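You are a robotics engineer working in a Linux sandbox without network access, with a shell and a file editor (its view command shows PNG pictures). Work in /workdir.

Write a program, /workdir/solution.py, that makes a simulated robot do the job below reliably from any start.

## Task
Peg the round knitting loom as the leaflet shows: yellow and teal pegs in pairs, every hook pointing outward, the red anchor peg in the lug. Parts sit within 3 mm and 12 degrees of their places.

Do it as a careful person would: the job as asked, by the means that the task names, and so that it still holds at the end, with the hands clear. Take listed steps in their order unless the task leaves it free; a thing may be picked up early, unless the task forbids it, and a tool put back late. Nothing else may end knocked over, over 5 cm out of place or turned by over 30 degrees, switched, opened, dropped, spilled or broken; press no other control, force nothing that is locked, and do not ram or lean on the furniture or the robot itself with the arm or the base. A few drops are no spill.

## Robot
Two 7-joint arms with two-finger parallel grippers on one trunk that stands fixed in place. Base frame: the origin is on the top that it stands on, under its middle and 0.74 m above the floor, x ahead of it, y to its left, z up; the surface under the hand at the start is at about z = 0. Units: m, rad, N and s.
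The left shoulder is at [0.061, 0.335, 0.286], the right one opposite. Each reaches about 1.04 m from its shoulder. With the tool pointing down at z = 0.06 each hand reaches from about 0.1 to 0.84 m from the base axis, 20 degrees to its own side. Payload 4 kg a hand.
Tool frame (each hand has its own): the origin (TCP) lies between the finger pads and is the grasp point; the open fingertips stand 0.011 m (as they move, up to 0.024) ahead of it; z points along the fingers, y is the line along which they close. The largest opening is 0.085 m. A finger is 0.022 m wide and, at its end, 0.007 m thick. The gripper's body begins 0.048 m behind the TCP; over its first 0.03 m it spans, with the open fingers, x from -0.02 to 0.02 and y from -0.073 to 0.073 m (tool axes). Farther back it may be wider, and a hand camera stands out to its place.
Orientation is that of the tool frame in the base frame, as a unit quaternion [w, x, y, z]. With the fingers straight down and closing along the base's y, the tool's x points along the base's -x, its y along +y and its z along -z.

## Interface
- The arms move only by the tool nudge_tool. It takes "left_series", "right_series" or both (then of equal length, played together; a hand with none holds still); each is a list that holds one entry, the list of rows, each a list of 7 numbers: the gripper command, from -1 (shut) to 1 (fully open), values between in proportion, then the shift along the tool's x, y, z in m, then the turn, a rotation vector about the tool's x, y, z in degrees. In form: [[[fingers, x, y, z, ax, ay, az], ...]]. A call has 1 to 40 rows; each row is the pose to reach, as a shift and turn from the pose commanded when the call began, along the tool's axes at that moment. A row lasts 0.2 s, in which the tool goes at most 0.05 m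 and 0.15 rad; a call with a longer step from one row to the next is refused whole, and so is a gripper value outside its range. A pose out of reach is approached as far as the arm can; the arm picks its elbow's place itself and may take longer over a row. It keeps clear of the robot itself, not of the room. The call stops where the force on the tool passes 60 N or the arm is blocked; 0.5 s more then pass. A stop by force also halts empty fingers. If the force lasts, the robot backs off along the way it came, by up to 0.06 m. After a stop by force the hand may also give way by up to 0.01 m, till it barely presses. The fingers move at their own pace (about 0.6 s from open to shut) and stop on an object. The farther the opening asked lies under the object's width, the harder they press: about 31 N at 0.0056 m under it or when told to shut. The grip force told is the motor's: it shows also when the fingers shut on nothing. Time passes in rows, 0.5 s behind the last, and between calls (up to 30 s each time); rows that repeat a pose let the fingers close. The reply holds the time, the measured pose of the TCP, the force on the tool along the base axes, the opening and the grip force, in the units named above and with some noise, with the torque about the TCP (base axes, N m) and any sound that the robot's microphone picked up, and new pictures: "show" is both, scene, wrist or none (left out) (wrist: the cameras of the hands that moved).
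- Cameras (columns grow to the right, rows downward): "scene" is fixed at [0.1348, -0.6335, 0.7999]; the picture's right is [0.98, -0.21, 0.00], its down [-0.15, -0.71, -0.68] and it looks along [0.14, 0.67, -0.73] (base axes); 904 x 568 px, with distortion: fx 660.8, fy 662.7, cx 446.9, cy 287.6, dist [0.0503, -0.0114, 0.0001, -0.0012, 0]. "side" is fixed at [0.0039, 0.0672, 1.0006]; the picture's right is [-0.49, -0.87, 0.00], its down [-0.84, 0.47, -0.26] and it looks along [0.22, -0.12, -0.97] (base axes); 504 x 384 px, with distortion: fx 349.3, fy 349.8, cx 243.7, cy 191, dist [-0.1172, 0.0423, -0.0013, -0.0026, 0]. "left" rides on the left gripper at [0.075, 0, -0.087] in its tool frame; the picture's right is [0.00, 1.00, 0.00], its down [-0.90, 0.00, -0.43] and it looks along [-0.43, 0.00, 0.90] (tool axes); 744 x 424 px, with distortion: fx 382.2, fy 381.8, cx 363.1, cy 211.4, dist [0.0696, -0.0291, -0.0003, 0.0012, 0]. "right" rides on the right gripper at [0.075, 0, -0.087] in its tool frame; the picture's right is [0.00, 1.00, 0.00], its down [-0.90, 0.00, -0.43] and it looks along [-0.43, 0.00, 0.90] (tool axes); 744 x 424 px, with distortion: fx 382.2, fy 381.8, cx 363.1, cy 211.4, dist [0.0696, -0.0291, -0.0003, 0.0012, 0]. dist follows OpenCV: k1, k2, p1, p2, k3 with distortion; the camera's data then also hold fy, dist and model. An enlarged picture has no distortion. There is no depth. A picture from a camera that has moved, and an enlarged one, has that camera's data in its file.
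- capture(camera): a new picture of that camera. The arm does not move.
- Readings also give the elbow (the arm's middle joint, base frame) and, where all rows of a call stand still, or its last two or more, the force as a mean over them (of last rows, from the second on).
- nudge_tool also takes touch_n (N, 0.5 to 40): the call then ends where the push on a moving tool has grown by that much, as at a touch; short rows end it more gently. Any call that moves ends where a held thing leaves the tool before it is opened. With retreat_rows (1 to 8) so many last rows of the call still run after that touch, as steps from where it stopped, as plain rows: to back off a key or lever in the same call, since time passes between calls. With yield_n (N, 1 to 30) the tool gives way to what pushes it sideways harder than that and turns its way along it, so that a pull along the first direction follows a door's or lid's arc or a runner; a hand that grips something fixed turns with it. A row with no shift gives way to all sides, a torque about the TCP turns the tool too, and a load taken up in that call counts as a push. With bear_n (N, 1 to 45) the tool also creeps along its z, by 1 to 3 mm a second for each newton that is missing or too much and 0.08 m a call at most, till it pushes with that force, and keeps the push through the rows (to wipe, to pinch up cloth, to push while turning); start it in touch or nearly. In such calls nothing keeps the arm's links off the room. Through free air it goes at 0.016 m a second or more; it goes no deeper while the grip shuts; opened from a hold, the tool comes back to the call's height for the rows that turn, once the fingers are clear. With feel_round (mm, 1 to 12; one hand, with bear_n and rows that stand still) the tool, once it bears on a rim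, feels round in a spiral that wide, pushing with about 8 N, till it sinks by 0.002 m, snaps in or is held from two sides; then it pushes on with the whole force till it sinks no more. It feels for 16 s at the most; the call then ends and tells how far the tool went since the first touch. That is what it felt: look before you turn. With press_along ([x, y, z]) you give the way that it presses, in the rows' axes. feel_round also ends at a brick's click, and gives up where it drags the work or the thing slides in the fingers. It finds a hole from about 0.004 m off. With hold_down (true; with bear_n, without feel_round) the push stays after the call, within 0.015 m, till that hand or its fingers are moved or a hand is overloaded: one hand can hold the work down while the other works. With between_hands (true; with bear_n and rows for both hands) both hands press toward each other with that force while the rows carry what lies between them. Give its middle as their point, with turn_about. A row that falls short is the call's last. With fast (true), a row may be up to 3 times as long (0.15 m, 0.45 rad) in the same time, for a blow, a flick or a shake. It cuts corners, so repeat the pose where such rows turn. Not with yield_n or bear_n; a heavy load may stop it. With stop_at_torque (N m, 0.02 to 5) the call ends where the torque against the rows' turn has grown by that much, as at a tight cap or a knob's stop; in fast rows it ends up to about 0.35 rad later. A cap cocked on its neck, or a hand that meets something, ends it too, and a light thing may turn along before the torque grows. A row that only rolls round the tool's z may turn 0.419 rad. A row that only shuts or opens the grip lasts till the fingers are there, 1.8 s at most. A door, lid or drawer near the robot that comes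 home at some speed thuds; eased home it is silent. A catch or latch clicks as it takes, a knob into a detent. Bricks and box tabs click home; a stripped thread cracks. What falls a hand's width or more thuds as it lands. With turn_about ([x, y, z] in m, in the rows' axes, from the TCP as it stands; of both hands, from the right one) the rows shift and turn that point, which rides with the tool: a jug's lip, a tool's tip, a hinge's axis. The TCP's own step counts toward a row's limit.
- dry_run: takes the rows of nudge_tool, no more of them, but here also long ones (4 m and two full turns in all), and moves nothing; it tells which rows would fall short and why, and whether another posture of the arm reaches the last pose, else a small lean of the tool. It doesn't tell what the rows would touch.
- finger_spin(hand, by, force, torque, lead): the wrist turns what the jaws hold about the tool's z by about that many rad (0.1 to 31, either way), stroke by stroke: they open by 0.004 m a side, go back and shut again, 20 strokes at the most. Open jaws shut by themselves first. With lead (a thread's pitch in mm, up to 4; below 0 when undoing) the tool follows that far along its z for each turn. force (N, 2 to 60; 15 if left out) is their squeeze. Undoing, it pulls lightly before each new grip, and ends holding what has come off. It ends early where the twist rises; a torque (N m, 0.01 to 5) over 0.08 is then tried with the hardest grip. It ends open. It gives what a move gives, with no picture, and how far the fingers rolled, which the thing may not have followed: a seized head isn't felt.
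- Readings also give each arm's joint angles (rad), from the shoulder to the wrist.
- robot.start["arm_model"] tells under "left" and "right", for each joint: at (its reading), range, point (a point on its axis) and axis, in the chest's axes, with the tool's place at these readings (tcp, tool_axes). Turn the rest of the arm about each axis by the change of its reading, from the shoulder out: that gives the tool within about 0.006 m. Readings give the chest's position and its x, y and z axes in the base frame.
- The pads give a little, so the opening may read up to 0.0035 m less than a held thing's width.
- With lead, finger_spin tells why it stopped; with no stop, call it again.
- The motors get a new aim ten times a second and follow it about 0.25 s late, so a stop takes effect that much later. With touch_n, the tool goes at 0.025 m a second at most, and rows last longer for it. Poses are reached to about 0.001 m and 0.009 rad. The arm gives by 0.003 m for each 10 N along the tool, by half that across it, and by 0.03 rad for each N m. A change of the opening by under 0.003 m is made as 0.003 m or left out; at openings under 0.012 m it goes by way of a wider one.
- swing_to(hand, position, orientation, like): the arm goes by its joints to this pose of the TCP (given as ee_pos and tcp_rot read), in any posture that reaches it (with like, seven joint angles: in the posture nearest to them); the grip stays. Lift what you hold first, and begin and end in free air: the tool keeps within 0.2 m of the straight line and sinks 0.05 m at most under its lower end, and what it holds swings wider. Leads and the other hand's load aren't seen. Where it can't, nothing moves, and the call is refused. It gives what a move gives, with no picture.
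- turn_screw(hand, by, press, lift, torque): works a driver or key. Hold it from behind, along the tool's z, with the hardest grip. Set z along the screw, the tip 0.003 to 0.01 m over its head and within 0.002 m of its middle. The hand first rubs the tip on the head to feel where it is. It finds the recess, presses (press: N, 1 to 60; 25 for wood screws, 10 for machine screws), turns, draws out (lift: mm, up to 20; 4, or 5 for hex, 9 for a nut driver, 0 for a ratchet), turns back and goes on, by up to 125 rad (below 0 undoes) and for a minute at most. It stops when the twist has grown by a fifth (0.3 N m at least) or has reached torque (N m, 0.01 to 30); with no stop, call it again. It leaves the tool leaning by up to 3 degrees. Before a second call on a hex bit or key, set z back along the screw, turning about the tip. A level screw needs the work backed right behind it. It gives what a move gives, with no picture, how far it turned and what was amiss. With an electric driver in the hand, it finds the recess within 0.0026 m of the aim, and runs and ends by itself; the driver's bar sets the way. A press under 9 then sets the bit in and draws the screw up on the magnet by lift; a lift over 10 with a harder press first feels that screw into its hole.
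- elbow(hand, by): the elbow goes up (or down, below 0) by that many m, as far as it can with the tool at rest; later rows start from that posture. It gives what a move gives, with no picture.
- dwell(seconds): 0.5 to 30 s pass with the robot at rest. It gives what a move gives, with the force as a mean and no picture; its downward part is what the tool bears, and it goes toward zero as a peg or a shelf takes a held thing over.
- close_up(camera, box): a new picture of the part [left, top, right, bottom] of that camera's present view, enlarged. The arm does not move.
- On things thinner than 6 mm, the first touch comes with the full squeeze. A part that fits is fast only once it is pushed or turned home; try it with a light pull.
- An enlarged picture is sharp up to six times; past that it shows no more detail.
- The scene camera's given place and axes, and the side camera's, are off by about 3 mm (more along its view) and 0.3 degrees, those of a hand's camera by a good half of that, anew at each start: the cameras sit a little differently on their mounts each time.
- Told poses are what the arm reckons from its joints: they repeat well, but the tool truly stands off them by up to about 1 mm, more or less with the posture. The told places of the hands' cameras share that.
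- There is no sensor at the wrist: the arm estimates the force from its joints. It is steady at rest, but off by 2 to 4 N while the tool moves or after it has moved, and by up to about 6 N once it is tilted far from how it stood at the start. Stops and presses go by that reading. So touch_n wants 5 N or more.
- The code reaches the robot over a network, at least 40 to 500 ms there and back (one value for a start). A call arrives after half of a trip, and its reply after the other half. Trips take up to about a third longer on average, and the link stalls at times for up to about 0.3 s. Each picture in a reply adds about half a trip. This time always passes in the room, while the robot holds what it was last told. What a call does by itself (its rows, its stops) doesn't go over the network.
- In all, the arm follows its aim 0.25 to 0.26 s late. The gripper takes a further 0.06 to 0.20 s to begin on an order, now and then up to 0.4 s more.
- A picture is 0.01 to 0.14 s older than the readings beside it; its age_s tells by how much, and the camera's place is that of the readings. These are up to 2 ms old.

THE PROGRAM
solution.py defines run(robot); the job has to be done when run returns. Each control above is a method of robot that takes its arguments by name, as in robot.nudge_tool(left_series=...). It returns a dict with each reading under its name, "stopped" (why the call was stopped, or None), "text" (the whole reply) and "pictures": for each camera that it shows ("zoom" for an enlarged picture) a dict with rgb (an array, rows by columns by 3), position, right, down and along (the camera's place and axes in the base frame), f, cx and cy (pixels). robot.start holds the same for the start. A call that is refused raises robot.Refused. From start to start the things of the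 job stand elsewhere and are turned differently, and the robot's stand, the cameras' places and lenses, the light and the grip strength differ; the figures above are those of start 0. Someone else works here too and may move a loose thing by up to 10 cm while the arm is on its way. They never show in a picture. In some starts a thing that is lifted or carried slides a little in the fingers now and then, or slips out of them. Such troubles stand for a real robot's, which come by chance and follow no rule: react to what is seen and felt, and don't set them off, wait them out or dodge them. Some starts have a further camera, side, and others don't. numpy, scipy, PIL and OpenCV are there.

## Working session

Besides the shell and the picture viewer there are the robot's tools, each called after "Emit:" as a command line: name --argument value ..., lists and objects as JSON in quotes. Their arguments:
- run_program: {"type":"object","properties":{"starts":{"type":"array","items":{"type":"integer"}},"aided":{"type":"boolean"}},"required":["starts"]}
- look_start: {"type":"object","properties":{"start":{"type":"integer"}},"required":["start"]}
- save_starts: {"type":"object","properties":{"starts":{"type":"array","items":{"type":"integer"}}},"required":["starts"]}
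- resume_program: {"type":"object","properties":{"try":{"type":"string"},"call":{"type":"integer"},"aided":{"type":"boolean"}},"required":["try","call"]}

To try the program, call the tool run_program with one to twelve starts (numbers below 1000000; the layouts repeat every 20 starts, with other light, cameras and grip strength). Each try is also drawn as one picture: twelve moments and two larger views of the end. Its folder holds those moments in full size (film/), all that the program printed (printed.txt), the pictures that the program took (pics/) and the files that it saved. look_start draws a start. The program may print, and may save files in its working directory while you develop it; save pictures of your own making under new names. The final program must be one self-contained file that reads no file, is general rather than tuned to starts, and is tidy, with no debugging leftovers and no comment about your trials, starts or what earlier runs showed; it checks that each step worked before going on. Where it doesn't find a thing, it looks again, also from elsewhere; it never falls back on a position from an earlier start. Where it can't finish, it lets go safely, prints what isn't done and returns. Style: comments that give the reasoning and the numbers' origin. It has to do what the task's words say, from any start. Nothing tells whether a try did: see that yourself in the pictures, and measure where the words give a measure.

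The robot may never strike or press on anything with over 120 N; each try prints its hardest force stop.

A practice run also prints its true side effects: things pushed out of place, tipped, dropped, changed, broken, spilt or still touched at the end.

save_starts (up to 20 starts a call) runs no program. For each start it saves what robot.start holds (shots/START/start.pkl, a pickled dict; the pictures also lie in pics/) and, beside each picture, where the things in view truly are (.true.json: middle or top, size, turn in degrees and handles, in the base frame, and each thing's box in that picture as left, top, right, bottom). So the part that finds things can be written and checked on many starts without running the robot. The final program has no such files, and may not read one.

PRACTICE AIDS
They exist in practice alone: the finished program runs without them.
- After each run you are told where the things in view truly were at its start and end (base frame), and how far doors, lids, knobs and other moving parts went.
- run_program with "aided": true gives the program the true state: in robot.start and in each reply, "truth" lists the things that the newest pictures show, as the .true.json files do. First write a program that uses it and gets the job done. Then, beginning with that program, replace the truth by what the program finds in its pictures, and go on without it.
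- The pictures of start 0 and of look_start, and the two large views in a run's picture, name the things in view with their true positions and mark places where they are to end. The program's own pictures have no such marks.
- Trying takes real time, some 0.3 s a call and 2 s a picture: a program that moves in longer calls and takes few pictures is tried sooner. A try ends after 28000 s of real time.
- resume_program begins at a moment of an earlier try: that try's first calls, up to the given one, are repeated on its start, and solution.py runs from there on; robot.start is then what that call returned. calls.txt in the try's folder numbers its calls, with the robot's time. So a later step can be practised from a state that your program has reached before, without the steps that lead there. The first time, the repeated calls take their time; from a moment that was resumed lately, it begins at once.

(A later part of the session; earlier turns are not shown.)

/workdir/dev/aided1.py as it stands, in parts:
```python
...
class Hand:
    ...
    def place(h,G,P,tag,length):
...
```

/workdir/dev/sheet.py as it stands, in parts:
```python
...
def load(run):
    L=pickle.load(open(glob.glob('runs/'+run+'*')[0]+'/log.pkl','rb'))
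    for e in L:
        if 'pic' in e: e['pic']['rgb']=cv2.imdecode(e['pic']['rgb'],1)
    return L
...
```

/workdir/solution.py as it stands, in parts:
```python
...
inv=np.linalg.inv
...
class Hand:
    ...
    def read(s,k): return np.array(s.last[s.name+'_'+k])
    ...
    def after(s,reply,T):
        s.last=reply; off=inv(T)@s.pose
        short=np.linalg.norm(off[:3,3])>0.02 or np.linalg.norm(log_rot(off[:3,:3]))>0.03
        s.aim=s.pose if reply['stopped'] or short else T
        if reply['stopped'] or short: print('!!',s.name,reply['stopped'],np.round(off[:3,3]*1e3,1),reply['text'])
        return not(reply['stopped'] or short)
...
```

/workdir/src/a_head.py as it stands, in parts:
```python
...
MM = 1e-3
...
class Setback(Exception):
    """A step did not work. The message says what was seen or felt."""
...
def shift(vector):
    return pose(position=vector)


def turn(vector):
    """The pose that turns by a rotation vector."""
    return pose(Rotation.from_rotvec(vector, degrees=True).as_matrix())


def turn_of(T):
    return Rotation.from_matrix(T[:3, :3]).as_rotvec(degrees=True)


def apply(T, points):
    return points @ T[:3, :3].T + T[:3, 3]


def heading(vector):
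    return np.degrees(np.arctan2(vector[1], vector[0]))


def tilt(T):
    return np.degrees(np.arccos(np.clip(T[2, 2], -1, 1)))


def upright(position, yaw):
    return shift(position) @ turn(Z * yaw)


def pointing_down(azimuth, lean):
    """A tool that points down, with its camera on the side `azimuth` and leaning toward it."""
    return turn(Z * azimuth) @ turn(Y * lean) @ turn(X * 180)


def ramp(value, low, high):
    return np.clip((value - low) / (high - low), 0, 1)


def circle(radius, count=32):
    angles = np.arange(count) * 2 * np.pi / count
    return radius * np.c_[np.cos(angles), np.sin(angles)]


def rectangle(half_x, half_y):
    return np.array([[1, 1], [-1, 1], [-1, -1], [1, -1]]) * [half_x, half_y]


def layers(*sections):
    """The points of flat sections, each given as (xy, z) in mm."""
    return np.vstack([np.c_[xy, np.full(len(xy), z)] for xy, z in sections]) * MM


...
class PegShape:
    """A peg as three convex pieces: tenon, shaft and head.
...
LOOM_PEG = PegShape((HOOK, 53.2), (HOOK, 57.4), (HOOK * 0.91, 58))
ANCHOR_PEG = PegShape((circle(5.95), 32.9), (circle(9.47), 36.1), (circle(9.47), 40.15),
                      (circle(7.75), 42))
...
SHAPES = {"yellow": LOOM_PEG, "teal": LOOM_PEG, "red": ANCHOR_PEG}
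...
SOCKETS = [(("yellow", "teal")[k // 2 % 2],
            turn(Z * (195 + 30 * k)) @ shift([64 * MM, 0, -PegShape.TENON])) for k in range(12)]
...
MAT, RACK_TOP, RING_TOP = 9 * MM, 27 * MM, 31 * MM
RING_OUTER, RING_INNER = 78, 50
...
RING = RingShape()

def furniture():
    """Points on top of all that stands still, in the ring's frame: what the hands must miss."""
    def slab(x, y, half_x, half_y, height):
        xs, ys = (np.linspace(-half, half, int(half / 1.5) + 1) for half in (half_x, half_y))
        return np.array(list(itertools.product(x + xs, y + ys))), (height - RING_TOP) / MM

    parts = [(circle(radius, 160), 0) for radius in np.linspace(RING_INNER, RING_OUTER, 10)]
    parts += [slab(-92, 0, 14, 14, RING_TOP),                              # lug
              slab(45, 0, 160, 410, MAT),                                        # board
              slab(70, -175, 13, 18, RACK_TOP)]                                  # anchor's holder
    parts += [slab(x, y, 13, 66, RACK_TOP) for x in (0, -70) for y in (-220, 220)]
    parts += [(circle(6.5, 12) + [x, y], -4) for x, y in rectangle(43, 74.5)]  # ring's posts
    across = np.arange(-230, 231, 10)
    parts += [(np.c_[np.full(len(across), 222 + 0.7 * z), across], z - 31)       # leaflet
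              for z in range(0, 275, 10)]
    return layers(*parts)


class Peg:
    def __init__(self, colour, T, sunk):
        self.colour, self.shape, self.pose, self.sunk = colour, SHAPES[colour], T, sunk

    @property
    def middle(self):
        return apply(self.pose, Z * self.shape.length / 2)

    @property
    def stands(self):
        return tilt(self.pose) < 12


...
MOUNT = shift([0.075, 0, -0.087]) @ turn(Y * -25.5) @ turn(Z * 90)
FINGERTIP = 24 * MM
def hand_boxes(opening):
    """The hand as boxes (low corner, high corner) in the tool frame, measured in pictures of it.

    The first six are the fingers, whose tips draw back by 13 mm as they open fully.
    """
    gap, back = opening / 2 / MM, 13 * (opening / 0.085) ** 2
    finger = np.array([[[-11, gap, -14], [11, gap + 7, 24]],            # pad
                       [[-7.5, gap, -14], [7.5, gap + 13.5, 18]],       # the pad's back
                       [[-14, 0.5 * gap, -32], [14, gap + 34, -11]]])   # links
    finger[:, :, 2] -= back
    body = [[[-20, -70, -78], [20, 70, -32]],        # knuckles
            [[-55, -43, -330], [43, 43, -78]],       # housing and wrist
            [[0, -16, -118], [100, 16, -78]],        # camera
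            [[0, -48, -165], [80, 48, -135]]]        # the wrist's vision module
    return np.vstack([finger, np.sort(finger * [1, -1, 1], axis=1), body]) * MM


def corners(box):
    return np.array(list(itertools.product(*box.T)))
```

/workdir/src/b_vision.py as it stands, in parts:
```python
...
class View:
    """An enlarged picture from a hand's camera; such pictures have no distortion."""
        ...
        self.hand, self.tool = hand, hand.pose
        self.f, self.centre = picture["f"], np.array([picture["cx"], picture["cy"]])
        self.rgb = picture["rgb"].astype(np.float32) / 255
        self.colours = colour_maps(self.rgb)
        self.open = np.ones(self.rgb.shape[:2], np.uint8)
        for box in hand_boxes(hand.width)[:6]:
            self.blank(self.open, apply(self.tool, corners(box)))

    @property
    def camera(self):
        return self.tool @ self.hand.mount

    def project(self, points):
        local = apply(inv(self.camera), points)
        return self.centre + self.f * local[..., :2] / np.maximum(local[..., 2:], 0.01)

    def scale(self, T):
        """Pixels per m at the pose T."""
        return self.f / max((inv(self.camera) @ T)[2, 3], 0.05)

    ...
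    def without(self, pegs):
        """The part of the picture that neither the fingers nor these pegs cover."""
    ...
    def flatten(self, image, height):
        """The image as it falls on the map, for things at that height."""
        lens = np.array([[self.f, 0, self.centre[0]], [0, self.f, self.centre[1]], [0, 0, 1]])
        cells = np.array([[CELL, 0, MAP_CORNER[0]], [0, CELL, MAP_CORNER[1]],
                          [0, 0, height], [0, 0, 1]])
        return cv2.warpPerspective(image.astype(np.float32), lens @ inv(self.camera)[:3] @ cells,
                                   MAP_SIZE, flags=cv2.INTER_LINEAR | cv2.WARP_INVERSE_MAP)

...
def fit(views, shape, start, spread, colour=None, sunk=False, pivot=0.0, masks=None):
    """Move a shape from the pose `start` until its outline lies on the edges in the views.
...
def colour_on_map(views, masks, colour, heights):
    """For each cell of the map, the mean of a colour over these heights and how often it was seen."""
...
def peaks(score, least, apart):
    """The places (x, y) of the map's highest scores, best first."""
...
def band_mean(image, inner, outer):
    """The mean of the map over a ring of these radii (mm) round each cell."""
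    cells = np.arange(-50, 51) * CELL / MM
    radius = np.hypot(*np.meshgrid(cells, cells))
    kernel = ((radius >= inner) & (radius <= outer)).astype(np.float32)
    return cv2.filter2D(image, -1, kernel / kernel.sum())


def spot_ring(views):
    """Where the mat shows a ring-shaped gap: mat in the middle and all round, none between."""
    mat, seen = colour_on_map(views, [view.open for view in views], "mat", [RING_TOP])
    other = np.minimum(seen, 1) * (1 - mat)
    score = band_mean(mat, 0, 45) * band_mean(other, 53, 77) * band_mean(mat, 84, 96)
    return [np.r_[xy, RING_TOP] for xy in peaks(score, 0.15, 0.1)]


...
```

```bash
cd /workdir; python3 - <<'E'
s=open('src/a_head.py').read()
s=s.replace("[[-14, 0.5 * gap, -32], [14, gap + 34, -11]]])   # links","[[-14, gap, -32], [14, gap + 34, -11]]])         # links")
a=s.index('def furniture():'); b=s.index('class Peg:')
s=s[:a]+'''def furniture():
    """Points, 3 mm apart, on all that stands still, in the ring's frame: what the hands must miss."""
    def slab(x, y, half_x, half_y):
        xs, ys = (np.linspace(-half, half, int(half / 1.5) + 1) for half in (half_x, half_y))
        return np.array(list(itertools.product(x + xs, y + ys)))

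    ring = [circle(radius, 160) for radius in np.linspace(RING_INNER, RING_OUTER, 10)]
    lug, board, holder = slab(-92, 0, 14, 14), slab(45, 0, 160, 410), slab(70, -175, 13, 18)
    racks = [slab(x, y, 13, 66) for x in (0, -70) for y in (-220, 220)]
    posts = [circle(6.5, 12) + middle for middle in rectangle(43, 74.5)]
    parts = [(board, MAT / MM)]
    for blocks, top in ((ring + [lug], RING_TOP), (racks + posts + [holder], RACK_TOP)):
        parts += itertools.product(blocks, top / MM - np.array([0, 6, 12]))
    # The leaflet leans back on its stand, behind the board.
    across = np.arange(-230, 231, 10)
    parts += [(np.c_[np.full(len(across), 222 + 0.7 * z), across], z) for z in range(0, 275, 10)]
    return layers(*parts) - Z * RING_TOP


FURNITURE = furniture()


'''+s[b:]
s=s.replace('''def pointing_down(''','''def frame(axis, side):
    """The rotation that has its z along `axis` and its x as near to `side` as that allows."""
    axis, across = axis / norm(axis), np.cross(axis, side) / norm(np.cross(axis, side))
    return pose(np.c_[np.cross(across, axis), across, axis])


def pointing_down(''')
s=s.replace('''class Peg:
    def __init__(self, colour, T, sunk):''','''class Peg:
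    """A peg's pose, and whether its tenon is sunk in a socket."""

    def __init__(self, colour, T, sunk=False):''')
s=s.replace('''    @property
    def stands(self):
        return tilt(self.pose) < 12
''','''    @property
    def surface(self):
        return apply(self.pose, self.shape.surface)
''')
s+='''def clearance(tool, opening, points):
    """The room between the hand at this pose and the nearest of the points, up to 10 mm."""
    local = apply(inv(tool), points)
    local = local[(np.abs(local[:, :2]) < 0.11).all(1) & (local[:, 2] < FINGERTIP + 10 * MM)]
    return min(np.maximum(low - local, local - high).max(1).min(initial=10 * MM)
               for low, high in hand_boxes(opening))


def head_grips(shape):
    """The tool poses, in a peg's frame, that take it by the two sides of its head, best first.

    The camera is best on the side away from the hook: it then rides over the middle of the ring.
    Leaning toward it lets it see the tenon well, and lets an arm reach close to its own base.
    """
    return [shift(Z * (shape.length + rise * MM)) @ pointing_down(azimuth, lean)
            for azimuth in (180, 0) for rise in (0, 5, 10) for lean in (25, 12, 0)]


def shaft_grips(peg):
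    """The tool poses, in a lying peg's frame, that take it across its shaft from above, best first.

    The fingertips pass the axis by a few mm only, since the mat lies just 6 mm under it. Grips
    near the tenon come first: they leave the head free for the other hand.
    """
    level = inv(pose(peg.pose[:3, :3])) @ frame(peg.pose[:3, 2], -Z)
    return [shift(Z * along * MM) @ level @ turn(Z * roll) @ turn(Y * (90 + pitch)) @ turn(Z * flip)
            @ shift(Z * (past * MM - FINGERTIP))
            for along in np.arange(10, peg.shape.length / MM - 5, 6) for flip in (0, 180)
            for past in (4.5, 3) for pitch in (0, -20, 20, -40, 40) for roll in (0, -15, 15, -30, 30)]


'''
open('src/a_head.py','w').write(s)

s=open('src/b_vision.py').read()
a=s.index('def spot_ring(')
s=s[:a]+'''def best(fits):
    return max(fits, key=lambda result: result[1])


def spot_ring(views):
    """Where the mat shows a ring-shaped gap: mat in the middle and all round, none between."""
    mat, seen = colour_on_map(views, [view.open for view in views], "mat", [RING_TOP])
    other = np.minimum(seen, 1) * (1 - mat)
    score = band_mean(mat, 0, 45) * band_mean(other, 53, 76) * band_mean(mat, 83, 95)
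    return [np.r_[xy, RING_TOP] for xy in peaks(score, 0.3, 0.1)]


def measure_ring(views, middle, pegs):
    """The ring's pose as each of the close views has it, or None if they don't show it."""
    rings = []
    for view in views:
        # The twelve sockets give the yaw but for a multiple of 30 degrees.
        masks = [view.without(pegs)]
        ring, _ = best(fit([view], RING, upright(middle, yaw), [4, 4, 2, 0.05, 0.05, 4], masks=masks)
                       for yaw in range(-15, 15, 5))
        ring, support = fit([view], RING, ring, [2, 2, 2, 0.05, 0.05, 1], masks=masks)
        if support < 0.55:
            return None
        yaw = heading((inv(rings[0]) @ ring)[:, 0]) if rings else 0
        rings.append(ring @ turn(Z * -30 * round(yaw / 30)))

    def lug_score(yaw):
        """The lug settles the rest: no mat just inside its border, and a dark hole in its middle."""
        score = 0
        for view, ring in zip(views, rings):
            def mean(image, radius):
                uv = view.project(apply(ring @ turn(Z * yaw) @ SOCKETS[-1][1], layers((circle(radius), 14))))
                return ndimage.map_coordinates(image.astype(np.float32), uv.T[::-1], order=0).mean()
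            grey = view.rgb.max(2)
            score += (mean(view.open, 10) * (1 - mean(view.colours["mat"], 10))
                      * (1 - mean(grey, 1.5) / (mean(grey, 10) + 0.01)))
        return score

    yaw = max(range(0, 360, 30), key=lug_score)
    return [ring @ turn(Z * yaw) for ring in rings] if lug_score(yaw) > 0.15 else None


def within_kit(ring, xy):
    """Whether a place is on or beside the board, and short of the leaflet with its coloured drawings."""
    x, y, _ = apply(inv(ring), np.r_[xy, 0])
    return -0.25 < x < 0.21 and abs(y) < 0.52


def spot_racked(views, colour, ring):
    """The loom pegs of this colour that stand in the racks, the surest first."""
    heights = RACK_TOP + np.arange(4, 45, 5) * MM
    score = band_mean(colour_on_map(views, [view.open for view in views], colour, heights)[0], 0, 5)
    found = []
    for xy in peaks(score, 0.4, 0.025):
        if within_kit(ring, xy) and ground(ring, xy) > MAT + MM:
            # The racks' sockets take a tenon two ways only: along the ring's x or against it.
            starts = [upright(np.r_[xy, RACK_TOP - PegShape.TENON], heading(sense * ring[:, 0]))
                      for sense in (1, -1)]
            T, support = best(fit(views, LOOM_PEG, start, [2, 2, 0.1, 0.1, 0.1, 1], colour, sunk=True)
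                              for start in starts)
            if support > 0.45:
                found.append(Peg(colour, T, sunk=True))
    return found


def ground(ring, xy):
    """The height of what stands still at a place."""
    points = apply(ring, FURNITURE)
    return points[norm(points[:, :2] - xy, axis=1) < 3 * MM, 2].max(initial=0)


def spot_strays(view, colour, ring, known):
    """Rough places of patches of this colour that no known peg explains."""
    height = MAT + 12 * MM
    patch = view.flatten(view.colours[colour] * view.without(known), height)
    # A peg fills a disc of 5 mm radius, but never most of one of 30 mm, as a cloth would.
    score = band_mean(patch, 0, 5) * (band_mean(patch, 0, 30) < 0.55)
    places = []
    for xy in peaks(score * (0.5 + band_mean(patch, 0, 20)), 0.3, 0.06):
        if within_kit(ring, xy):
            places.append(np.r_[xy, height])
    return places


def measure_stray(views, colour, guess, ring, known):
    """The pose of a peg that may stand, lean or lie, from close views all round; or None."""
    shape = SHAPES[colour]
    masks = [view.without(known) for view in views]
    blurred = [cv2.GaussianBlur(view.colours[colour] * mask, (0, 0), 4 * MM * view.scale(shift(guess)))
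               for view, mask in zip(views, masks)]

    def share(points):
        return sum(ndimage.map_coordinates(image, np.moveaxis(view.project(points), -1, 0)[::-1], order=0)
                   for view, image in zip(views, blurred)) * (points[..., 2] > 0)

    # The peg's axis is the one stretch of its length that lies deep in its colour in every view.
    middles = np.mgrid[-50:51:2.5, -50:51:2.5, 4:60:2.5].reshape(3, -1).T * MM + guess * [1, 1, 0]
    middles = middles[np.argsort(-share(middles))[:500]]
    axes = np.array([(turn(Z * azimuth) @ turn(Y * slope))[:3, 2]
                     for slope in range(10, 91, 10) for azimuth in range(0, 360, 10)])
    stretch = axes[:, None] * np.linspace(-0.45, 0.45, 7)[:, None] * shape.length
    score = share(middles[:, None, None] + stretch).mean(2)
    which, way = np.unravel_index(score.argmax(), score.shape)
    middle, axis = middles[which], axes[way]

    found = []
    for sense, roll in itertools.product((1, -1), range(0, 360, 45)):
        start = shift(middle) @ frame(sense * axis, Z) @ turn(Z * roll) @ shift(-Z * shape.length / 2)
        T, support = fit(views, shape, start, [3, 3, 5, 8, 8, 20], colour, False, shape.length / 2, masks)
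        found.append((Peg(colour, T), support))
    if axis[2] > 0.85:
        # A peg that stands is known to be plumb and on the ground or in a socket, which is surer.
        top = ground(ring, middle[:2])
        sunk = bool(top > MAT + MM)
        for yaw in range(0, 360, 30):
            start = upright(np.r_[middle[:2], top - sunk * shape.TENON], yaw)
            T, support = fit(views, shape, start, [3, 3, 0.5, 0.2, 0.2, 15], colour, sunk, masks=masks)
            found.append((Peg(colour, T, sunk), support + 0.08))
    peg = best(found)[0]
    return peg if remeasure(views, peg, masks) > 0.5 else None


def remeasure(views, peg, masks=None):
    """Bring a peg's pose up to date from views of where it should be. Returns the fit's support."""
    spread = [2, 2, 0.3, 0.5, 0.5, 5] if tilt(peg.pose) < 3 else [1.5, 1.5, 1.5, 2, 2, 8]
    peg.pose, support = fit(views, peg.shape, peg.pose, spread, peg.colour, peg.sunk,
                            peg.shape.length / 2, masks)
    return support


def measure_held(view, held, sunk=False):
    """A held peg's pose in the tool frame, and the fit's support.

    The peg can slide between the pads, so the fit also starts from places that it may have slid
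    to. The camera looks in between the pads, and nothing hides the peg.
    """
    masks = [np.ones_like(view.open)]
    pivot = np.clip(-held.pose[:3, 3] @ held.pose[:3, 2], 0, held.shape.length)

    def attempt(x, z, pitch, roll):
        start = view.tool @ shift([x * MM, 0, z * MM]) @ turn(Y * pitch) @ held.pose @ turn(Z * roll)
        return fit([view], held.shape, start, [2, 2, 2, 3, 3, 8], held.colour, sunk, pivot, masks)

    T, support = attempt(0, 0, 0, 0)
    if support < 0.93:
        slides = [(x, z, pitch, 0) for x, z, pitch in itertools.product((-5, 0, 5), (-5, 0, 5, 10), (-12, 0, 12))]
        slid = best(attempt(*slide) for slide in slides + [(0, 0, 0, -25), (0, 0, 0, 25)])
        if slid[1] > support + 0.04:
            T, support = slid
    return inv(view.tool) @ T, support


'''
open('src/b_vision.py','w').write(s)
E
cat > src/c_hand.py <<'E'
# ---------------------------------------------------------------------------------------- the arms

OPEN, SHUT = 0.085, 0.0
# With the TCP this high, a carried peg's tip clears the tops of the seated pegs by 25 mm.
TRAVEL_HEIGHT = 0.16


def raised(T, height=TRAVEL_HEIGHT):
    return shift(Z * max(height - T[2, 3], 0)) @ T


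class Hand:
    """One arm with its gripper and its camera. `held` is a Peg whose pose is in the tool frame."""

    def __init__(self, robot, name):
        self.robot, self.name, self.side = robot, name, {"left": 1, "right": -1}[name]
        self.reply = start = robot.start
        self.aim, self.opening, self.held = self.pose, OPEN, None
        self.mount, self.lens = MOUNT, start["pictures"][name]
        # Out beside the board and high up: clear of the other hand and of all that stands there.
        self.rest = shift([0.36, 0.42 * self.side, 0.28]) @ pointing_down(0, 0)

        model = start["arm_model"][name]
        chest = pose(np.array(start["chest axes"]).T, start["chest position"])
        self.zero, self.limits = np.array(model["at"]), np.array(model["range"])
        self.pivots = apply(chest, np.array(model["point"]))
        self.axes = np.array(model["axis"]) @ chest[:3, :3].T
        self.axes /= norm(self.axes, axis=1)[:, None]
        tool = chest @ pose(np.array(model["tool_axes"]).T, model["tcp"])
        self.tool = shift(tool[:3, 3]) @ turn(turn_of(tool))

    @property
    def pose(self):
        rotation = Rotation.from_quat(np.roll(self.reply[self.name + "_tcp_rot"], -1))
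        return pose(rotation.as_matrix(), self.reply[self.name + "_ee_pos"])

    @property
    def width(self):
        return self.reply[self.name + "_grip_width"]

    @property
    def grips(self):
        """Whether the shut fingers have a peg between them: those read 9 to 20 mm."""
        return self.opening == SHUT and 4 * MM < self.width < 22 * MM

    def forward(self, joints):
        """The tool's pose at these joint angles, and the joints' pivots and axes."""
        T, pivots, axes = np.eye(4), [], []
        turns = Rotation.from_rotvec(self.axes * (joints - self.zero)[:, None]).as_matrix()
        for rotation, pivot, axis in zip(turns, self.pivots, self.axes):
            pivots.append(apply(T, pivot))
            axes.append(T[:3, :3] @ axis)
            T = T @ pose(rotation, pivot - rotation @ pivot)
        return T @ self.tool, np.array(pivots), np.array(axes)

    def joints(self, goal):
        """The joint angles for a tool pose with the elbow straight up, or None.

        Joint 3 stays at zero for that, which keeps the elbow off the trunk and the other arm.
        """
        wrist = goal[:3, 3] - 0.31 * goal[:3, 2] - self.pivots[0]
        joints = np.array([np.radians(heading(wrist)) * self.axes[0, 2], 0.4, 0, 1.9, 0, 0.85, 0])
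        T, _, axes = self.forward(joints)
        joints[6] = np.radians(heading((inv(T) @ goal)[:, 0])) * (axes[6] @ T[:3, 2])
        for _ in range(25):
            T, pivots, axes = self.forward(joints)
            error = np.r_[goal[:3, 3] - T[:3, 3], 0.3 * np.radians(turn_of(goal @ inv(T)))]
            if norm(error) < 2 * MM:
                return (joints + np.pi) % (2 * np.pi) - np.pi
            rate = np.vstack([np.cross(axes, T[:3, 3] - pivots).T, 0.3 * axes.T]) * [1, 1, 0, 1, 1, 1, 1]
            step = rate.T @ np.linalg.solve(rate @ rate.T + 1e-4 * np.eye(6), error)
            joints += step * min(1, 0.5 / np.abs(step).max())
        return None

    def strain(self, goal):
        """A cost that grows as a pose brings a joint near its limit, and is infinite out of reach."""
        joints = self.joints(goal)
        if joints is None:
            return np.inf
        margin = np.minimum(joints - self.limits[:, 0], self.limits[:, 1] - joints).min()
        return np.exp(-margin / 0.08) if margin > 0.03 else np.inf

    def call(self, control, goal, give, **arguments):
        """Send a move. It has failed if it was stopped, or ended more than `give` off its goal."""
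        try:
            self.reply = control(**arguments)
        except self.robot.Refused as refusal:
            raise Setback(f"the {self.name} arm refused a move: {refusal}")
        miss = inv(goal) @ self.pose
        if self.reply["stopped"] or norm(miss[:3, 3]) > give or norm(turn_of(miss)) > 4:
            # The robot's next rows then count from where the tool is, not from the goal.
            self.aim = self.pose
            raise Setback(self.reply["stopped"] or f"the {self.name} arm fell short of a pose")
        self.aim = goal

    def move(self, *goals, opening=None, step=0.03, give=4 * MM, **options):
        """Go straight from goal to goal, by at most `step` and 8 degrees a row, and settle."""
        self.opening = self.opening if opening is None else opening
        rows, here = [], self.aim
        for goal in goals:
            way, spin = goal[:3, 3] - here[:3, 3], turn_of(inv(here) @ goal)
            count = int(max(norm(way) / step, norm(spin) / 8)) + 1
            rows += [shift(way * k / count) @ here @ turn(spin * k / count) for k in range(1, count + 1)]
            here = goal
        rows.append(here)
        # Twenty rows turn less than half a circle, so their rotation vectors don't wrap round.
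        for first in range(0, len(rows), 20):
            part = rows[first:first + 20]
            series = [[2 * self.opening / OPEN - 1, *T[:3, 3].tolist(), *turn_of(T).tolist()]
                      for T in inv(self.aim) @ part]
            self.call(self.robot.nudge_tool, part[-1], give, **{self.name + "_series": [series]}, **options)

    def set_fingers(self, opening):
        self.move(self.aim, opening=opening, give=15 * MM)

    def travel(self, goal):
        """Rise, cross over everything, and come down to the goal."""
        start, over = raised(self.aim), raised(goal)
        first, last = self.joints(start), self.joints(over)
        if last is None:
            raise Setback(f"the {self.name} arm can't reach a pose")
        if self.held and first is not None:
            # Rows keep a peg level on its way. Those that the joints would take stay in reach.
            height = min(start[2, 3], over[2, 3])
            between = [raised(self.forward(joints)[0], height) for joints in np.linspace(first, last, 6)[1:-1]]
            near = np.abs(first - last).max() < 0.3
            self.move(start, *([] if near else between), over, goal)
            return
        if start[2, 3] > self.aim[2, 3] + 5 * MM:
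            self.move(start)
        self.call(self.robot.swing_to, over, 4 * MM, hand=self.name, position=over[:3, 3].tolist(),
                  orientation=np.roll(Rotation.from_matrix(over[:3, :3]).as_quat(), 1).tolist(),
                  like=last.tolist())
        if over[2, 3] > goal[2, 3]:
            self.move(goal)

    def park(self):
        if not np.allclose(self.aim, self.rest):
            self.travel(self.rest)

    def look(self, point, zoom):
        """A picture centred on a point, as far as the camera's field allows."""
        local = apply(inv(self.pose @ self.mount), point)
        middle = [self.lens["cx"], self.lens["cy"]] + self.lens["f"] * local[:2] / local[2]
        size = np.array(self.lens["rgb"].shape[1::-1])
        half = size / zoom / 2
        middle = np.clip(middle, half, size - half)
        reply = self.robot.close_up(camera=self.name, box=np.r_[middle - half, middle + half].tolist())
        self.reply = {**self.reply, **reply}
        return View(self, reply["pictures"]["zoom"])


E
cat > src/d_job.py <<'E'
# ----------------------------------------------------------------------------------------- the job

# The fingers open 3.5 mm a side round a peg: enough for its measured place, and less than the
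# room between neighbours on the ring.
SLACK = 7 * MM
# How far short of a grip the hand stops for its last look.
STAND_OFF = 35 * MM
# Wide views as (x, y toward the hand's side, azimuth toward that side). The first two take in all
# that the hand can reach in front of the robot; the others look behind things, from other sides.
STATIONS = [(0.24, 0.2, 0), (0.42, 0.2, 0), (0.32, 0.0, -60), (0.32, 0.35, 50), (0.32, 0.0, 40),
            (0.18, 0.1, -40), (0.32, 0.35, -60)]


def by_shaft(held):
    """Whether a held peg lies across the fingers, instead of hanging from them by its head."""
    return held.pose[2, 2] > -0.7 or held.middle[2] < held.shape.length / 2 - 12 * MM


def backed_off(T, grip, distance):
    """The tool on its way to a grip on the peg at T: out along the peg, or back from across it."""
    if by_shaft(Peg("yellow", inv(grip))) and grip[2, 2] > -0.7:
        return T @ grip @ shift(-Z * distance)
    return T @ shift(Z * distance) @ grip


class Job:
    def __init__(self, robot):
        self.hands = [Hand(robot, name) for name in ("left", "right")]
        self.ring = None
        self.pegs = []                  # those whose place is known, but for one in a hand
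        self.last_seen = None           # where a peg that went missing was before

    # ------------------------------------------------------------------------------ what is known

    def is_home(self, peg, index):
        """Whether a peg sits in this socket, a little more exactly than the 3 mm and 12 degrees asked."""
        colour, socket = SOCKETS[index]
        off = inv(self.ring @ socket) @ peg.pose
        # The anchor is round, so only a loom peg has a way to point.
        angle = tilt(off) if peg.shape is ANCHOR_PEG else norm(turn_of(off))
        return peg.colour == colour and norm(off[:3, 3]) < 2.5 * MM and angle < 10

    def empty(self, colour):
        return [index for index, (wanted, _) in enumerate(SOCKETS)
                if wanted == colour and not any(self.is_home(peg, index) for peg in self.pegs)]

    def loose(self, colour):
        return [peg for peg in self.pegs if peg.colour == colour
                and not any(self.is_home(peg, index) for index in range(len(SOCKETS)))]

    def forget(self, peg):
        self.pegs.remove(peg)
        self.last_seen = peg.middle

    def other(self, hand):
        return self.hands[hand is self.hands[0]]

    def crowding(self, tool, opening, but=None):
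        """A cost that grows as the hand nears something, and is infinite within half a millimetre."""
        lowest = min(apply(tool, corners(box))[:, 2].min() for box in hand_boxes(opening))
        points = np.vstack([apply(self.ring, FURNITURE)]
                           + [peg.surface for peg in self.pegs if peg is not but])
        room = min(lowest, clearance(tool, opening, points[points[:, 2] > lowest - 10 * MM]))
        return np.exp(-room / MM) if room > 0.5 * MM else np.inf

    # ------------------------------------------------------------------------------------ looking

    def go(self, hand, goal):
        """Only one hand works over the board at a time."""
        self.other(hand).park()
        hand.travel(goal)

    def look_from(self, hand, target, azimuth, slant, distance, zoom):
        """A view of the target from this side and angle off plumb, or None if the hand can't get there."""
        tool = pointing_down(azimuth, slant - 25.5)
        tool = shift(target - apply(tool @ MOUNT, Z * distance)) @ tool
        if hand.strain(tool) > 0.5 or (self.ring is not None and self.crowding(tool, OPEN) > 0.001):
            return None
        if not hand.held and hand.opening != OPEN:
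            hand.move(raised(hand.aim))
            hand.set_fingers(OPEN)
        self.go(hand, tool)
        return hand.look(target, zoom)

    def wide_views(self, stations):
        for hand, (x, y, azimuth) in stations:
            view = self.look_from(hand, np.array([x, y * hand.side, MAT]), azimuth * hand.side, 15, 0.4, 1)
            if view:
                yield view

    def close_ring_views(self, hand, middle):
        views = (self.look_from(hand, middle, azimuth * hand.side, 15, 0.24, 1.3) for azimuth in (-70, 0, 70))
        return [view for view in views if view]

    def survey(self):
        """Find the ring, set both cameras right by it, and find the pegs in the racks."""
        wide = []
        for stations in (STATIONS[:2], STATIONS[2:]):
            wide += self.wide_views(itertools.product(self.hands, stations))
            for middle in spot_ring(wide)[:2]:
                rings = [self.calibrate(hand, middle) for hand in self.hands[::-1]]
                if all(ring is not None for ring in rings):
                    self.ring = shift((rings[1] - rings[0])[:3, 3] / 2) @ rings[0]
                    self.pegs = [peg for colour in ("yellow", "teal")
                                 for peg in spot_racked(wide, colour, self.ring)[:6]]
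                    return
        raise Setback("the ring was not found")

    def calibrate(self, hand, middle):
        """Correct a camera's place on its hand, and return the ring's pose (None if it isn't seen).

        A camera that sits off its told place sees the ring off by as much, and that error turns
        with the hand while the ring stays. The ring's known height fixes the rest.
        """
        views = self.close_ring_views(hand, middle)
        rings = measure_ring(views, middle, self.pegs) if len(views) > 1 else None
        if rings is None:
            return None
        terms = np.vstack([np.c_[np.eye(3), -view.camera[:3, :3]] for view in views] + [np.r_[Z, 0, 0, 0] * 10])
        seen = np.concatenate([ring[:3, 3] for ring in rings] + [[RING_TOP * 10]])
        answer = np.linalg.lstsq(terms, seen, rcond=None)[0]
        if np.abs(terms @ answer - seen).max() > 2 * MM:
            return None
        hand.mount = hand.mount @ shift(answer[3:])
        return upright(answer[:3], heading(sum(ring[:, 0] for ring in rings)))

    def search(self, colour):
        """Look round, first where it was last seen, for one more peg of this colour."""
        stations = list(itertools.product(self.hands, STATIONS))
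        if self.last_seen is not None:
            x, y, _ = self.last_seen
            stations.sort(key=lambda station: station[0].side * y < 0)
            hand = stations[0][0]
            stations.insert(0, (hand, (x, y * hand.side, 0)))
        tried = []
        for view in self.wide_views(stations):
            for guess in spot_strays(view, colour, self.ring, self.pegs)[:3]:
                # A place gets a second chance, with the other hand, before it counts as no peg.
                before = sum(norm(guess - place) < 0.03 for place in tried)
                if before < 2:
                    tried.append(guess)
                    peg = self.examine(colour, guess, self.hands[(guess[1] < 0) != before])
                    if peg:
                        self.pegs.append(peg)
                        return True
        return False

    def examine(self, colour, guess, hand):
        """Measure a peg from three sides, steeply enough to see past the ring and the racks."""
        ahead, views = heading(guess - hand.pivots[0]), []
        for side in (-75, 0, 75, 40, -40):
            view = len(views) < 3 and self.look_from(hand, guess, ahead + side, 35, 0.27, 2)
            if view:
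                views.append(view)
        return measure_stray(views, colour, guess, self.ring, self.pegs) if len(views) > 1 else None

    # ----------------------------------------------------------------------------------- planning

    def seats(self, index):
        """The poses of a peg that is home in this socket. The anchor fits either way round."""
        colour, socket = SOCKETS[index]
        return [self.ring @ socket @ turn(Z * yaw) for yaw in ((0, 180) if colour == "red" else (0,))]

    def seat_cost(self, hand, seat, grip, shape, but=None):
        tool = seat @ grip
        cost = hand.strain(tool)
        if cost < np.inf:
            cost += hand.strain(raised(tool)) + self.crowding(tool, shape.width + SLACK, but)
        return cost

    def best_seat(self, hand, colour, grip, but=None):
        """(cost, socket's index, seat) for the empty socket that suits this grip best."""
        return min(((self.seat_cost(hand, seat, grip, SHAPES[colour], but), index, seat)
                    for index in self.empty(colour) for seat in self.seats(index)), key=lambda s: s[0])

    def pick_cost(self, hand, peg, grip):
        tool, before = peg.pose @ grip, backed_off(peg.pose, grip, STAND_OFF)
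        # A tool more than 45 degrees off plumb would bring the forearm down among the things.
        if tool[2, 2] > -0.7:
            return np.inf
        cost = self.crowding(tool, peg.shape.width + SLACK, peg)
        for part in (lambda: hand.strain(tool), lambda: hand.strain(raised(before)),
                     lambda: self.crowding(before, peg.shape.width + SLACK, peg)):
            cost += part() if cost < np.inf else 0
        # Reaching across in front of the other arm is allowed, but not liked.
        return cost + ramp(-hand.side * tool[1, 3], 0.05, 0.25)

    def plan_standing(self, colour, pegs):
        """Which hand takes which standing peg, by which grip and to which socket; or None.

        All of them are matched to the sockets at once, since the sockets that are hard for one
        arm have to be left to the pegs on the other side.
        """
        shape, sockets = SHAPES[colour], self.empty(colour)
        for grips in (head_grips(shape)[:3 if shape is LOOM_PEG else None], head_grips(shape)):
            ways = list(itertools.product(self.hands, grips))
            picks = np.array([[self.pick_cost(hand, peg, grip) for hand, grip in ways] for peg in pegs])
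            seats = np.array([[min(self.seat_cost(hand, seat, grip, shape, pegs[0]) for seat in self.seats(index))
                               for hand, grip in ways] for index in sockets])
            liking = np.tile(np.arange(len(grips)) % 9, 2) * 0.03
            costs = picks[:, None] + seats + liking
            pairs = [(i, j, ways[costs[i, j].argmin()])
                     for i, j in zip(*linear_sum_assignment(np.minimum(costs.min(2), 100)))
                     if costs[i, j].min() < np.inf]
            if pairs:
                # The hand that is out goes on, to spare a change of arms.
                i, j, (hand, grip) = min(pairs, key=lambda pair: np.allclose(pair[2][0].aim, pair[2][0].rest))
                return hand, pegs[i], grip, sockets[j]
        return None

    def plan_lying(self, peg):
        """The hand and the grip on the shaft for a fallen peg; or None.

        A grip that the other hand can take the peg from is best. Failing that any will do, and
        the peg is laid down again where there is more room.
        """
        grips = shaft_grips(peg)
        options = sorted(((self.pick_cost(hand, peg, grip) + 1.5 * rank / len(grips) + 3 * (1 + (peg.pose @ grip)[2, 2]), hand, grip)
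                          for rank, grip in enumerate(grips) for hand in self.hands), key=lambda o: o[0])
        options = [option for option in options[:12] if option[0] < np.inf]
        for _, hand, grip in options:
            if self.plan_hand_over(hand, Peg(peg.colour, inv(grip)), peg):
                return hand, peg, grip, None
        return (options[0][1], peg, options[0][2], None) if options else None

    def plan_hand_over(self, giver, held, but=None):
        """The giver's pose and the taker's grip for passing a peg on head first; or None."""
        taker, shape = self.other(giver), held.shape
        body = np.vstack([np.array(list(itertools.product(
            *(np.linspace(a, b, int((b - a) / 0.005) + 2) for a, b in box.T)))) for box in hand_boxes(OPEN / 4)])
        # The peg is held out in front of the robot, its head slanting up toward the taker.
        shown = [shift([0.36, 0, 0.24]) @ turn(Z * azimuth * taker.side) @ turn(Y * slope)
                 @ inv(frame(held.pose[:3, 2], Z)) for azimuth in (90, 60, 120, 30) for slope in (45, 30, 60)]
        shown = [(giver.strain(tool), tool) for tool in shown]
        options = []
        for rank, grip in enumerate(head_grips(shape)):
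            room = min(clearance(backed_off(held.pose, grip, distance), shape.width + SLACK, body)
                       for distance in (0, STAND_OFF))
            if room < 2 * MM:
                continue
            cost = self.best_seat(taker, held.colour, grip, but)[0] + np.exp(-room / (3 * MM)) + 0.03 * (rank % 9)
            for strain, tool in shown:
                if cost + strain < np.inf:
                    reach = sum(taker.strain(tool @ backed_off(held.pose, grip, distance)) for distance in (0, 0.1))
                    options.append((cost + strain + reach, tool, grip))
        cost, tool, grip = min(options, key=lambda option: option[0], default=(np.inf, None, None))
        return (tool, grip) if cost < np.inf else None

    # ------------------------------------------------------------------------------------- acting

    def take(self, hand, peg, grip):
        """From the stand-off, go in and shut the fingers on a peg."""
        goal = peg.pose @ grip
        try:
            hand.move(backed_off(peg.pose, grip, STAND_OFF - 5 * MM), goal, step=0.01, touch_n=12)
        except Setback:
            # Fingertips that meet the mat beside a lying peg are as deep as they need be.
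            if norm(hand.pose[:3, 3] - goal[:3, 3]) > 2.5 * MM:
                raise
        reached = hand.pose
        hand.set_fingers(SHUT)
        if not hand.grips:
            hand.set_fingers(peg.shape.width + SLACK)
            raise Setback(f"the fingers shut on no {peg.colour} peg")
        hand.held = Peg(peg.colour, inv(reached) @ peg.pose)

    def pick(self, hand, peg, grip):
        """Look at a peg once more from close by, since it may have been moved, and lift it."""
        self.other(hand).park()
        if hand.opening != peg.shape.width + SLACK:
            hand.move(raised(hand.aim), opening=peg.shape.width + SLACK)
        hand.travel(backed_off(peg.pose, grip, STAND_OFF))
        view, expected = hand.look(peg.middle, 2.2), peg.pose
        support = remeasure([view], peg)
        if peg.sunk:
            turned = Peg(peg.colour, expected @ turn(Z * 180), sunk=True)
            if remeasure([view], turned) > max(support + 0.05, 0.6):
                peg.pose = turned.pose
                raise Setback(f"a {peg.colour} peg's hook points the other way")
        self.forget(peg)
        if support < 0.55:
            raise Setback(f"a {peg.colour} peg is not where it was seen")
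        self.take(hand, peg, grip)
        hand.move(shift(Z * 20 * MM) @ hand.aim, step=0.007)

    def see_held(self, hand, sunk=False):
        """Measure the peg in the fingers, and return the view."""
        view = hand.look(apply(hand.pose @ hand.held.pose, Z * 22 * MM), 2)
        T, support = measure_held(view, hand.held, sunk)
        if support < 0.55 or not hand.grips:
            raise Setback(f"the {hand.held.colour} peg can't be made out in the fingers")
        hand.held.pose = T
        return view

    def see_ring(self, view):
        """The ring's pose in a view, which shares the arm's small errors with the held peg's."""
        held = view.hand.held
        mask = view.without(self.pegs + ([Peg(held.colour, view.tool @ held.pose)] if held else []))
        ring, support = fit([view], RING, self.ring, [1.5, 1.5, 0.7, 0.05, 0.05, 0.5], masks=[mask])
        if support < 0.55:
            raise Setback("the ring is not where it was seen")
        return ring

    def insert(self, hand, index):
        """Carry a peg that is held by its head to its socket, and let go once it is home."""
        held, shape = hand.held, hand.held.shape

        def chosen():
            grip = inv(held.pose)
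            options = [(self.seat_cost(hand, seat, grip, shape), index, seat) for seat in self.seats(index)] if index is not None else []
            cost, _, seat = min(options, key=lambda s: s[0], default=(np.inf, None, None))
            return seat if cost < np.inf else None

        def over(seat, height):
            return shift(Z * height) @ seat @ inv(held.pose)

        if chosen() is None:
            index = self.best_seat(hand, held.colour, inv(held.pose))[1]
        if chosen() is None:
            return self.set_aside(hand)
        self.go(hand, raised(over(chosen(), 0)))
        self.see_held(hand)
        if chosen() is None:
            return
        # One view tells least how far off the tip is along its line of sight, so further tries
        # go a little nearer and farther. The chamfers take in about 2 mm.
        for nudge in (0, 0, 1.5, -1.5, 3, -3):
            seat = chosen()
            if seat is None:
                break
            hand.move(over(seat, shape.TENON + 8 * MM))
            view = self.see_held(hand)
            seat = shift(view.tool[:3, 0] * [1, 1, 0] * nudge * MM) @ self.see_ring(view) @ inv(self.ring) @ seat
            if chosen() is not None and self.push_home(hand, seat):
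                return self.let_go(hand, seat)
            hand.move(shift(Z * (shape.TENON + 8 * MM)) @ hand.pose, step=0.008)
        self.set_aside(hand)

    def push_home(self, hand, seat):
        """Lower the tenon into its socket. The arm gives 3 mm for each 10 N, so a block shows as a lag."""
        goal = seat @ inv(hand.held.pose)
        lag = hand.aim[:3, 3] - hand.pose[:3, 3]

        def lowered(height, step):
            hand.move(shift(Z * height + lag) @ goal, step=step, give=15 * MM)
            return hand.pose[2, 3] - goal[2, 3]

        lowered(PegShape.TENON + 4 * MM, 0.01)
        # Six mm into the socket, a tip that stands on the rim bears some 20 N, and no more.
        if lowered(8 * MM, 0.002) > 11.5 * MM or lowered(-3 * MM, 0.003) > 3 * MM:
            return False
        hand.move(shift(Z * 2.5 * MM) @ hand.aim, give=15 * MM)
        # A peg that slid up in the fingers would feel the same, so it also has to be seen down there.
        self.see_held(hand, sunk=True)
        return (inv(seat) @ hand.pose @ hand.held.pose)[2, 3] < 5 * MM

    def let_go(self, hand, seat):
        """Open, rise, and see how the peg sits."""
        peg = Peg(hand.held.colour, seat, sunk=True)
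        self.release(hand, Z)
        view = hand.look(peg.middle, 2)
        ring = self.see_ring(view)
        T, support = fit([view], peg.shape, seat, [0.5, 0.5, 3, 1.5, 1.5, 4], peg.colour, sunk=True)
        if support < 0.55:
            raise Setback(f"the {peg.colour} peg does not stand in its socket")
        peg.pose = self.ring @ inv(ring) @ T
        self.pegs.append(peg)

    def release(self, hand, way):
        self.last_seen = hand.pose[:3, 3]
        held, hand.held = hand.held, None
        hand.set_fingers(held.shape.width + SLACK)
        hand.move(shift(way * STAND_OFF) @ hand.aim, step=0.012)

    def hand_over(self, giver):
        """Pass a peg that is held by its shaft to the other hand, which takes its head."""
        taker, held = self.other(giver), giver.held
        giver.move(raised(giver.aim))
        self.see_held(giver)
        plan = self.plan_hand_over(giver, held)
        if plan is None:
            return self.set_aside(giver)
        tool, grip = plan
        self.go(giver, tool)
        self.see_held(giver)
        peg = Peg(held.colour, giver.pose @ held.pose)
        taker.set_fingers(peg.shape.width + SLACK)
        taker.travel(backed_off(peg.pose, grip, 0.1))
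        try:
            taker.move(backed_off(peg.pose, grip, STAND_OFF))
            if remeasure([taker.look(peg.middle, 2.2)], peg) < 0.5:
                raise Setback(f"the {peg.colour} peg can't be made out in the other hand")
            self.take(taker, peg, grip)
            self.release(giver, -giver.aim[:3, 2])
        finally:
            taker.move(backed_off(peg.pose, grip, 0.1))
        giver.park()
        self.see_held(taker)

    def set_aside(self, hand):
        """Put a held peg down on free mat, standing or lying as it is held, for a fresh start."""
        held = hand.held
        axis, side = (X, -Z) if by_shaft(held) else (Z, X)
        level = frame(axis, side) @ inv(frame(held.pose[:3, 2], Z if by_shaft(held) else X))
        points = np.vstack([apply(self.ring, FURNITURE)] + [peg.surface for peg in self.pegs])
        points = points[points[:, 2] > MAT + MM]
        options = []
        for y, yaw in itertools.product(np.arange(-0.3, 0.31, 0.05), (0, 180, 90, 270)):
            spot = apply(self.ring, np.array([0.135, y, MAT - RING_TOP]))
            tool = turn(Z * yaw) @ level
            body = apply(tool, held.surface)
            tool = shift(spot - np.r_[body[:, :2].mean(0), body[:, 2].min()]) @ tool
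            room = norm(points[:, :2] - spot[:2], axis=1).min()
            options.append((hand.strain(tool) + self.crowding(shift(Z * 2 * MM) @ tool, OPEN / 3) + np.exp(-room / 0.03)
                            + norm(spot - hand.aim[:3, 3]), tool))
        tool = min(options, key=lambda option: option[0])[1]
        self.go(hand, shift(Z * 10 * MM) @ tool)
        # The last millimetre past the mat makes sure that the peg rests on it before it is let go.
        hand.move(shift(-Z * MM) @ tool, step=0.003, give=15 * MM)
        self.release(hand, Z)

    # ------------------------------------------------------------------------------- the whole job

    def step(self, colour):
        """Bring one peg of this colour a step nearer home. Returns False if nothing more can be done."""
        for hand in self.hands:
            if hand.held:
                self.hand_over(hand) if by_shaft(hand.held) else self.insert(hand, None)
                return True
        if len(self.loose(colour)) < len(self.empty(colour)) and self.search(colour):
            return True
        loose = self.loose(colour)
        fallen = [peg for peg in loose if tilt(peg.pose) > 12]
        # A fallen peg comes first, as it may lie in the way of the others.
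        plans = itertools.chain(
            (self.plan_standing(colour, [peg]) or self.plan_lying(peg) for peg in fallen),
            (self.plan_standing(colour, pegs) for pegs in [[p for p in loose if p not in fallen]] if pegs))
        plan = next(filter(None, plans), None)
        if plan is None:
            return False
        hand, peg, grip, index = plan
        self.pick(hand, peg, grip)
        if index is not None:
            self.insert(hand, index)
        return True

    def regroup(self):
        """After a setback, get the hands straight up and out of the things, and note what they hold."""
        for hand in self.hands:
            if hand.aim[2, 3] < TRAVEL_HEIGHT - 5 * MM or hand.held:
                where = hand.pose[:3, 3]
                try:
                    hand.move(raised(hand.aim), step=0.02)
                except Setback as setback:
                    print("While lifting the hand:", setback)
                if hand.held and not hand.grips:
                    hand.held, self.last_seen = None, where

    def inspect(self):
        """Look at the whole ring from three sides, and forget any peg that isn't seen in its place."""
        hand = min(self.hands, key=lambda hand: np.allclose(hand.aim, hand.rest))
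        views = [self.look_from(hand, self.ring[:3, 3] + Z * 0.02, azimuth * hand.side, 25, 0.27, 1.3) for azimuth in (70, 0, -70)]
        views = [view for view in views if view]
        for peg in list(self.pegs):
            others = [other for other in self.pegs if other is not peg]
            if remeasure(views, peg, [view.without(others) for view in views]) < 0.45:
                self.forget(peg)

    def work(self):
        """Do the leaflet's steps in their order. A setback is reported, and the work goes on from what is then seen."""
        steps = 0
        inspected, given_up = False, set()
        # Thirteen pegs take thirteen steps, and a fallen peg takes four more.
        while steps < 60:
            steps += 1
            try:
                if self.ring is None:
                    self.survey()
                colour = next((colour for colour in SHAPES if self.empty(colour) and colour not in given_up), None)
                if colour:
                    inspected = False
                    if not self.step(colour):
                        given_up.add(colour)
                elif inspected:
                    return
                else:
                    self.inspect()
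                    inspected = True
            except Setback as setback:
                print("Setback:", setback)
                self.regroup()

    def finish(self):
        """Put down whatever is still held, take the hands away, and tell what isn't done."""
        for hand in self.hands:
            try:
                if hand.held:
                    self.set_aside(hand)
                hand.park()
            except Setback as setback:
                print("While clearing the hands:", setback)
        if self.ring is None:
            print("Not done: the ring was not found, and no peg is set.")
            return
        missing = [f"{len(self.empty(colour))} {colour}" for colour in SHAPES if self.empty(colour)]
        print(f"Not done: {', '.join(missing)} not set." if missing else "Done: all 13 pegs are seen in their sockets.")


def run(robot):
    job = Job(robot)
    try:
        job.work()
    finally:
        job.finish()
E
cat > dev/shim.py <<'E'

# ======================= development shim (not part of the final program) =======================
import pickle, time, traceback, sys
LOG=[]; TRUTH=[]; _print=print; CFG={}
np.set_printoptions(precision=1,suppress=True,linewidth=200)
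def note(*a):
    with open('notes.txt','a') as f: f.write(' '.join(map(str,a))+'\n')
def print(*a):
    note('##',*a); _print(*[str(x)[:110] for x in a])
def _who():
    f=sys._getframe(2); n=[]
    while f and len(n)<3:
        if not f.f_code.co_name.startswith(('<','_','look_from','wide_views')): n.append(f.f_code.co_name)
        f=f.f_back
    return '/'.join(n[:2])
_look=Hand.look
def _look2(self,point,zoom):
    v=_look(self,point,zoom); p=self.reply['pictures']['zoom']; t=self.reply.get('truth')
    if t: TRUTH[:]=t
    v.index=len(LOG)
    LOG.append(dict(tag=_who(),hand=self.name,pic=dict(p,rgb=cv2.imencode('.png',p['rgb'])[1]),pose=self.pose,truth=t,width=self.width,mount=self.mount,point=point,
        held=self.held and (self.held.colour,self.held.pose.copy()),ring=JOB[0].ring,pegs=[(q.colour,q.pose.copy(),q.sunk) for q in JOB[0].pegs],clock=self.reply['clock']))
    return v
Hand.look=_look2
def _d(A,B): D=inv(A)@B; return np.r_[D[:3,3]*1e3,turn_of(D)]
def _truth(peg):
    c=apply(peg.pose,np.array([2.05*MM*(peg.shape is LOOM_PEG),0,peg.shape.length/2])); T=[t for t in TRUTH if 'peg' in t['name']]
    if not T: return ''
    t=min(T,key=lambda t:norm(t['centre']-c)); return 'truth-est %s tilt %d/%d yaw %d'%((t['centre']-c)*1e3,t['tilt'],tilt(peg.pose),(t['yaw']-heading(peg.pose[:,0]))%180-90)
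def _wrap(name,after,owner=None):
    f=getattr(owner,name) if owner else globals()[name]
    def _w(*a,**k):
        t=time.process_time(); pre=[x.pose.copy() if isinstance(x,Peg) else None for x in a]; r=f(*a,**k); after(r,a,pre,time.process_time()-t); return r
    setattr(owner,name,_w) if owner else globals().__setitem__(name,_w)
_wrap('remeasure',lambda r,a,p,t: note('  #%d remeasure'%a[0][0].index,a[1].colour,'%.2f'%r,_d(p[1],a[1].pose),_truth(a[1])))
_wrap('measure_held',lambda r,a,p,t: note('  #%d held %.2f'%(a[0].index,r[1]),_d(p[1],r[0]),'w %.1f'%(a[0].hand.width*1e3),_truth(Peg(a[1].colour,a[0].tool@r[0]))))
_wrap('measure_stray',lambda r,a,p,t: note('  stray',a[2]*1e3,r and (r.middle*1e3,round(tilt(r.pose)),r.sunk),'%.1fs'%t))
_wrap('see_ring',lambda r,a,p,t: note('  ring',_d(a[0].ring,r)),Job)
_wrap('calibrate',lambda r,a,p,t: note('calib',a[1].name,r is not None and np.r_[r[:3,3]*1e3,heading(r[:,0])],_d(MOUNT,a[1].mount)[:3]),Job)
_wrap('survey',lambda r,a,p,t: note('survey',[(q.colour[0],*np.round((q.pose-a[0].ring)[:2,3]*1e3).astype(int).tolist(),round(heading(q.pose[:,0]))) for q in a[0].pegs]),Job)
def _plan(r,a,p,t): note('plan %.1fs'%t,r and (r[0].name,r[1].colour,r[1].middle*1e3,'grip',r[2][:3,3]*1e3,round(180-tilt(r[2])),round(heading(r[2][:,0])),'socket',r[3]),'t=%d'%a[0].hands[0].reply['clock'])
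_wrap('plan_standing',_plan,Job); _wrap('plan_lying',_plan,Job)
_wrap('plan_hand_over',lambda r,a,p,t: note('  handover plan %.1fs'%t,r and (r[0][:3,2],r[1][:3,3]*1e3,round(180-tilt(r[1])),round(heading(r[1][:,0])))),Job)
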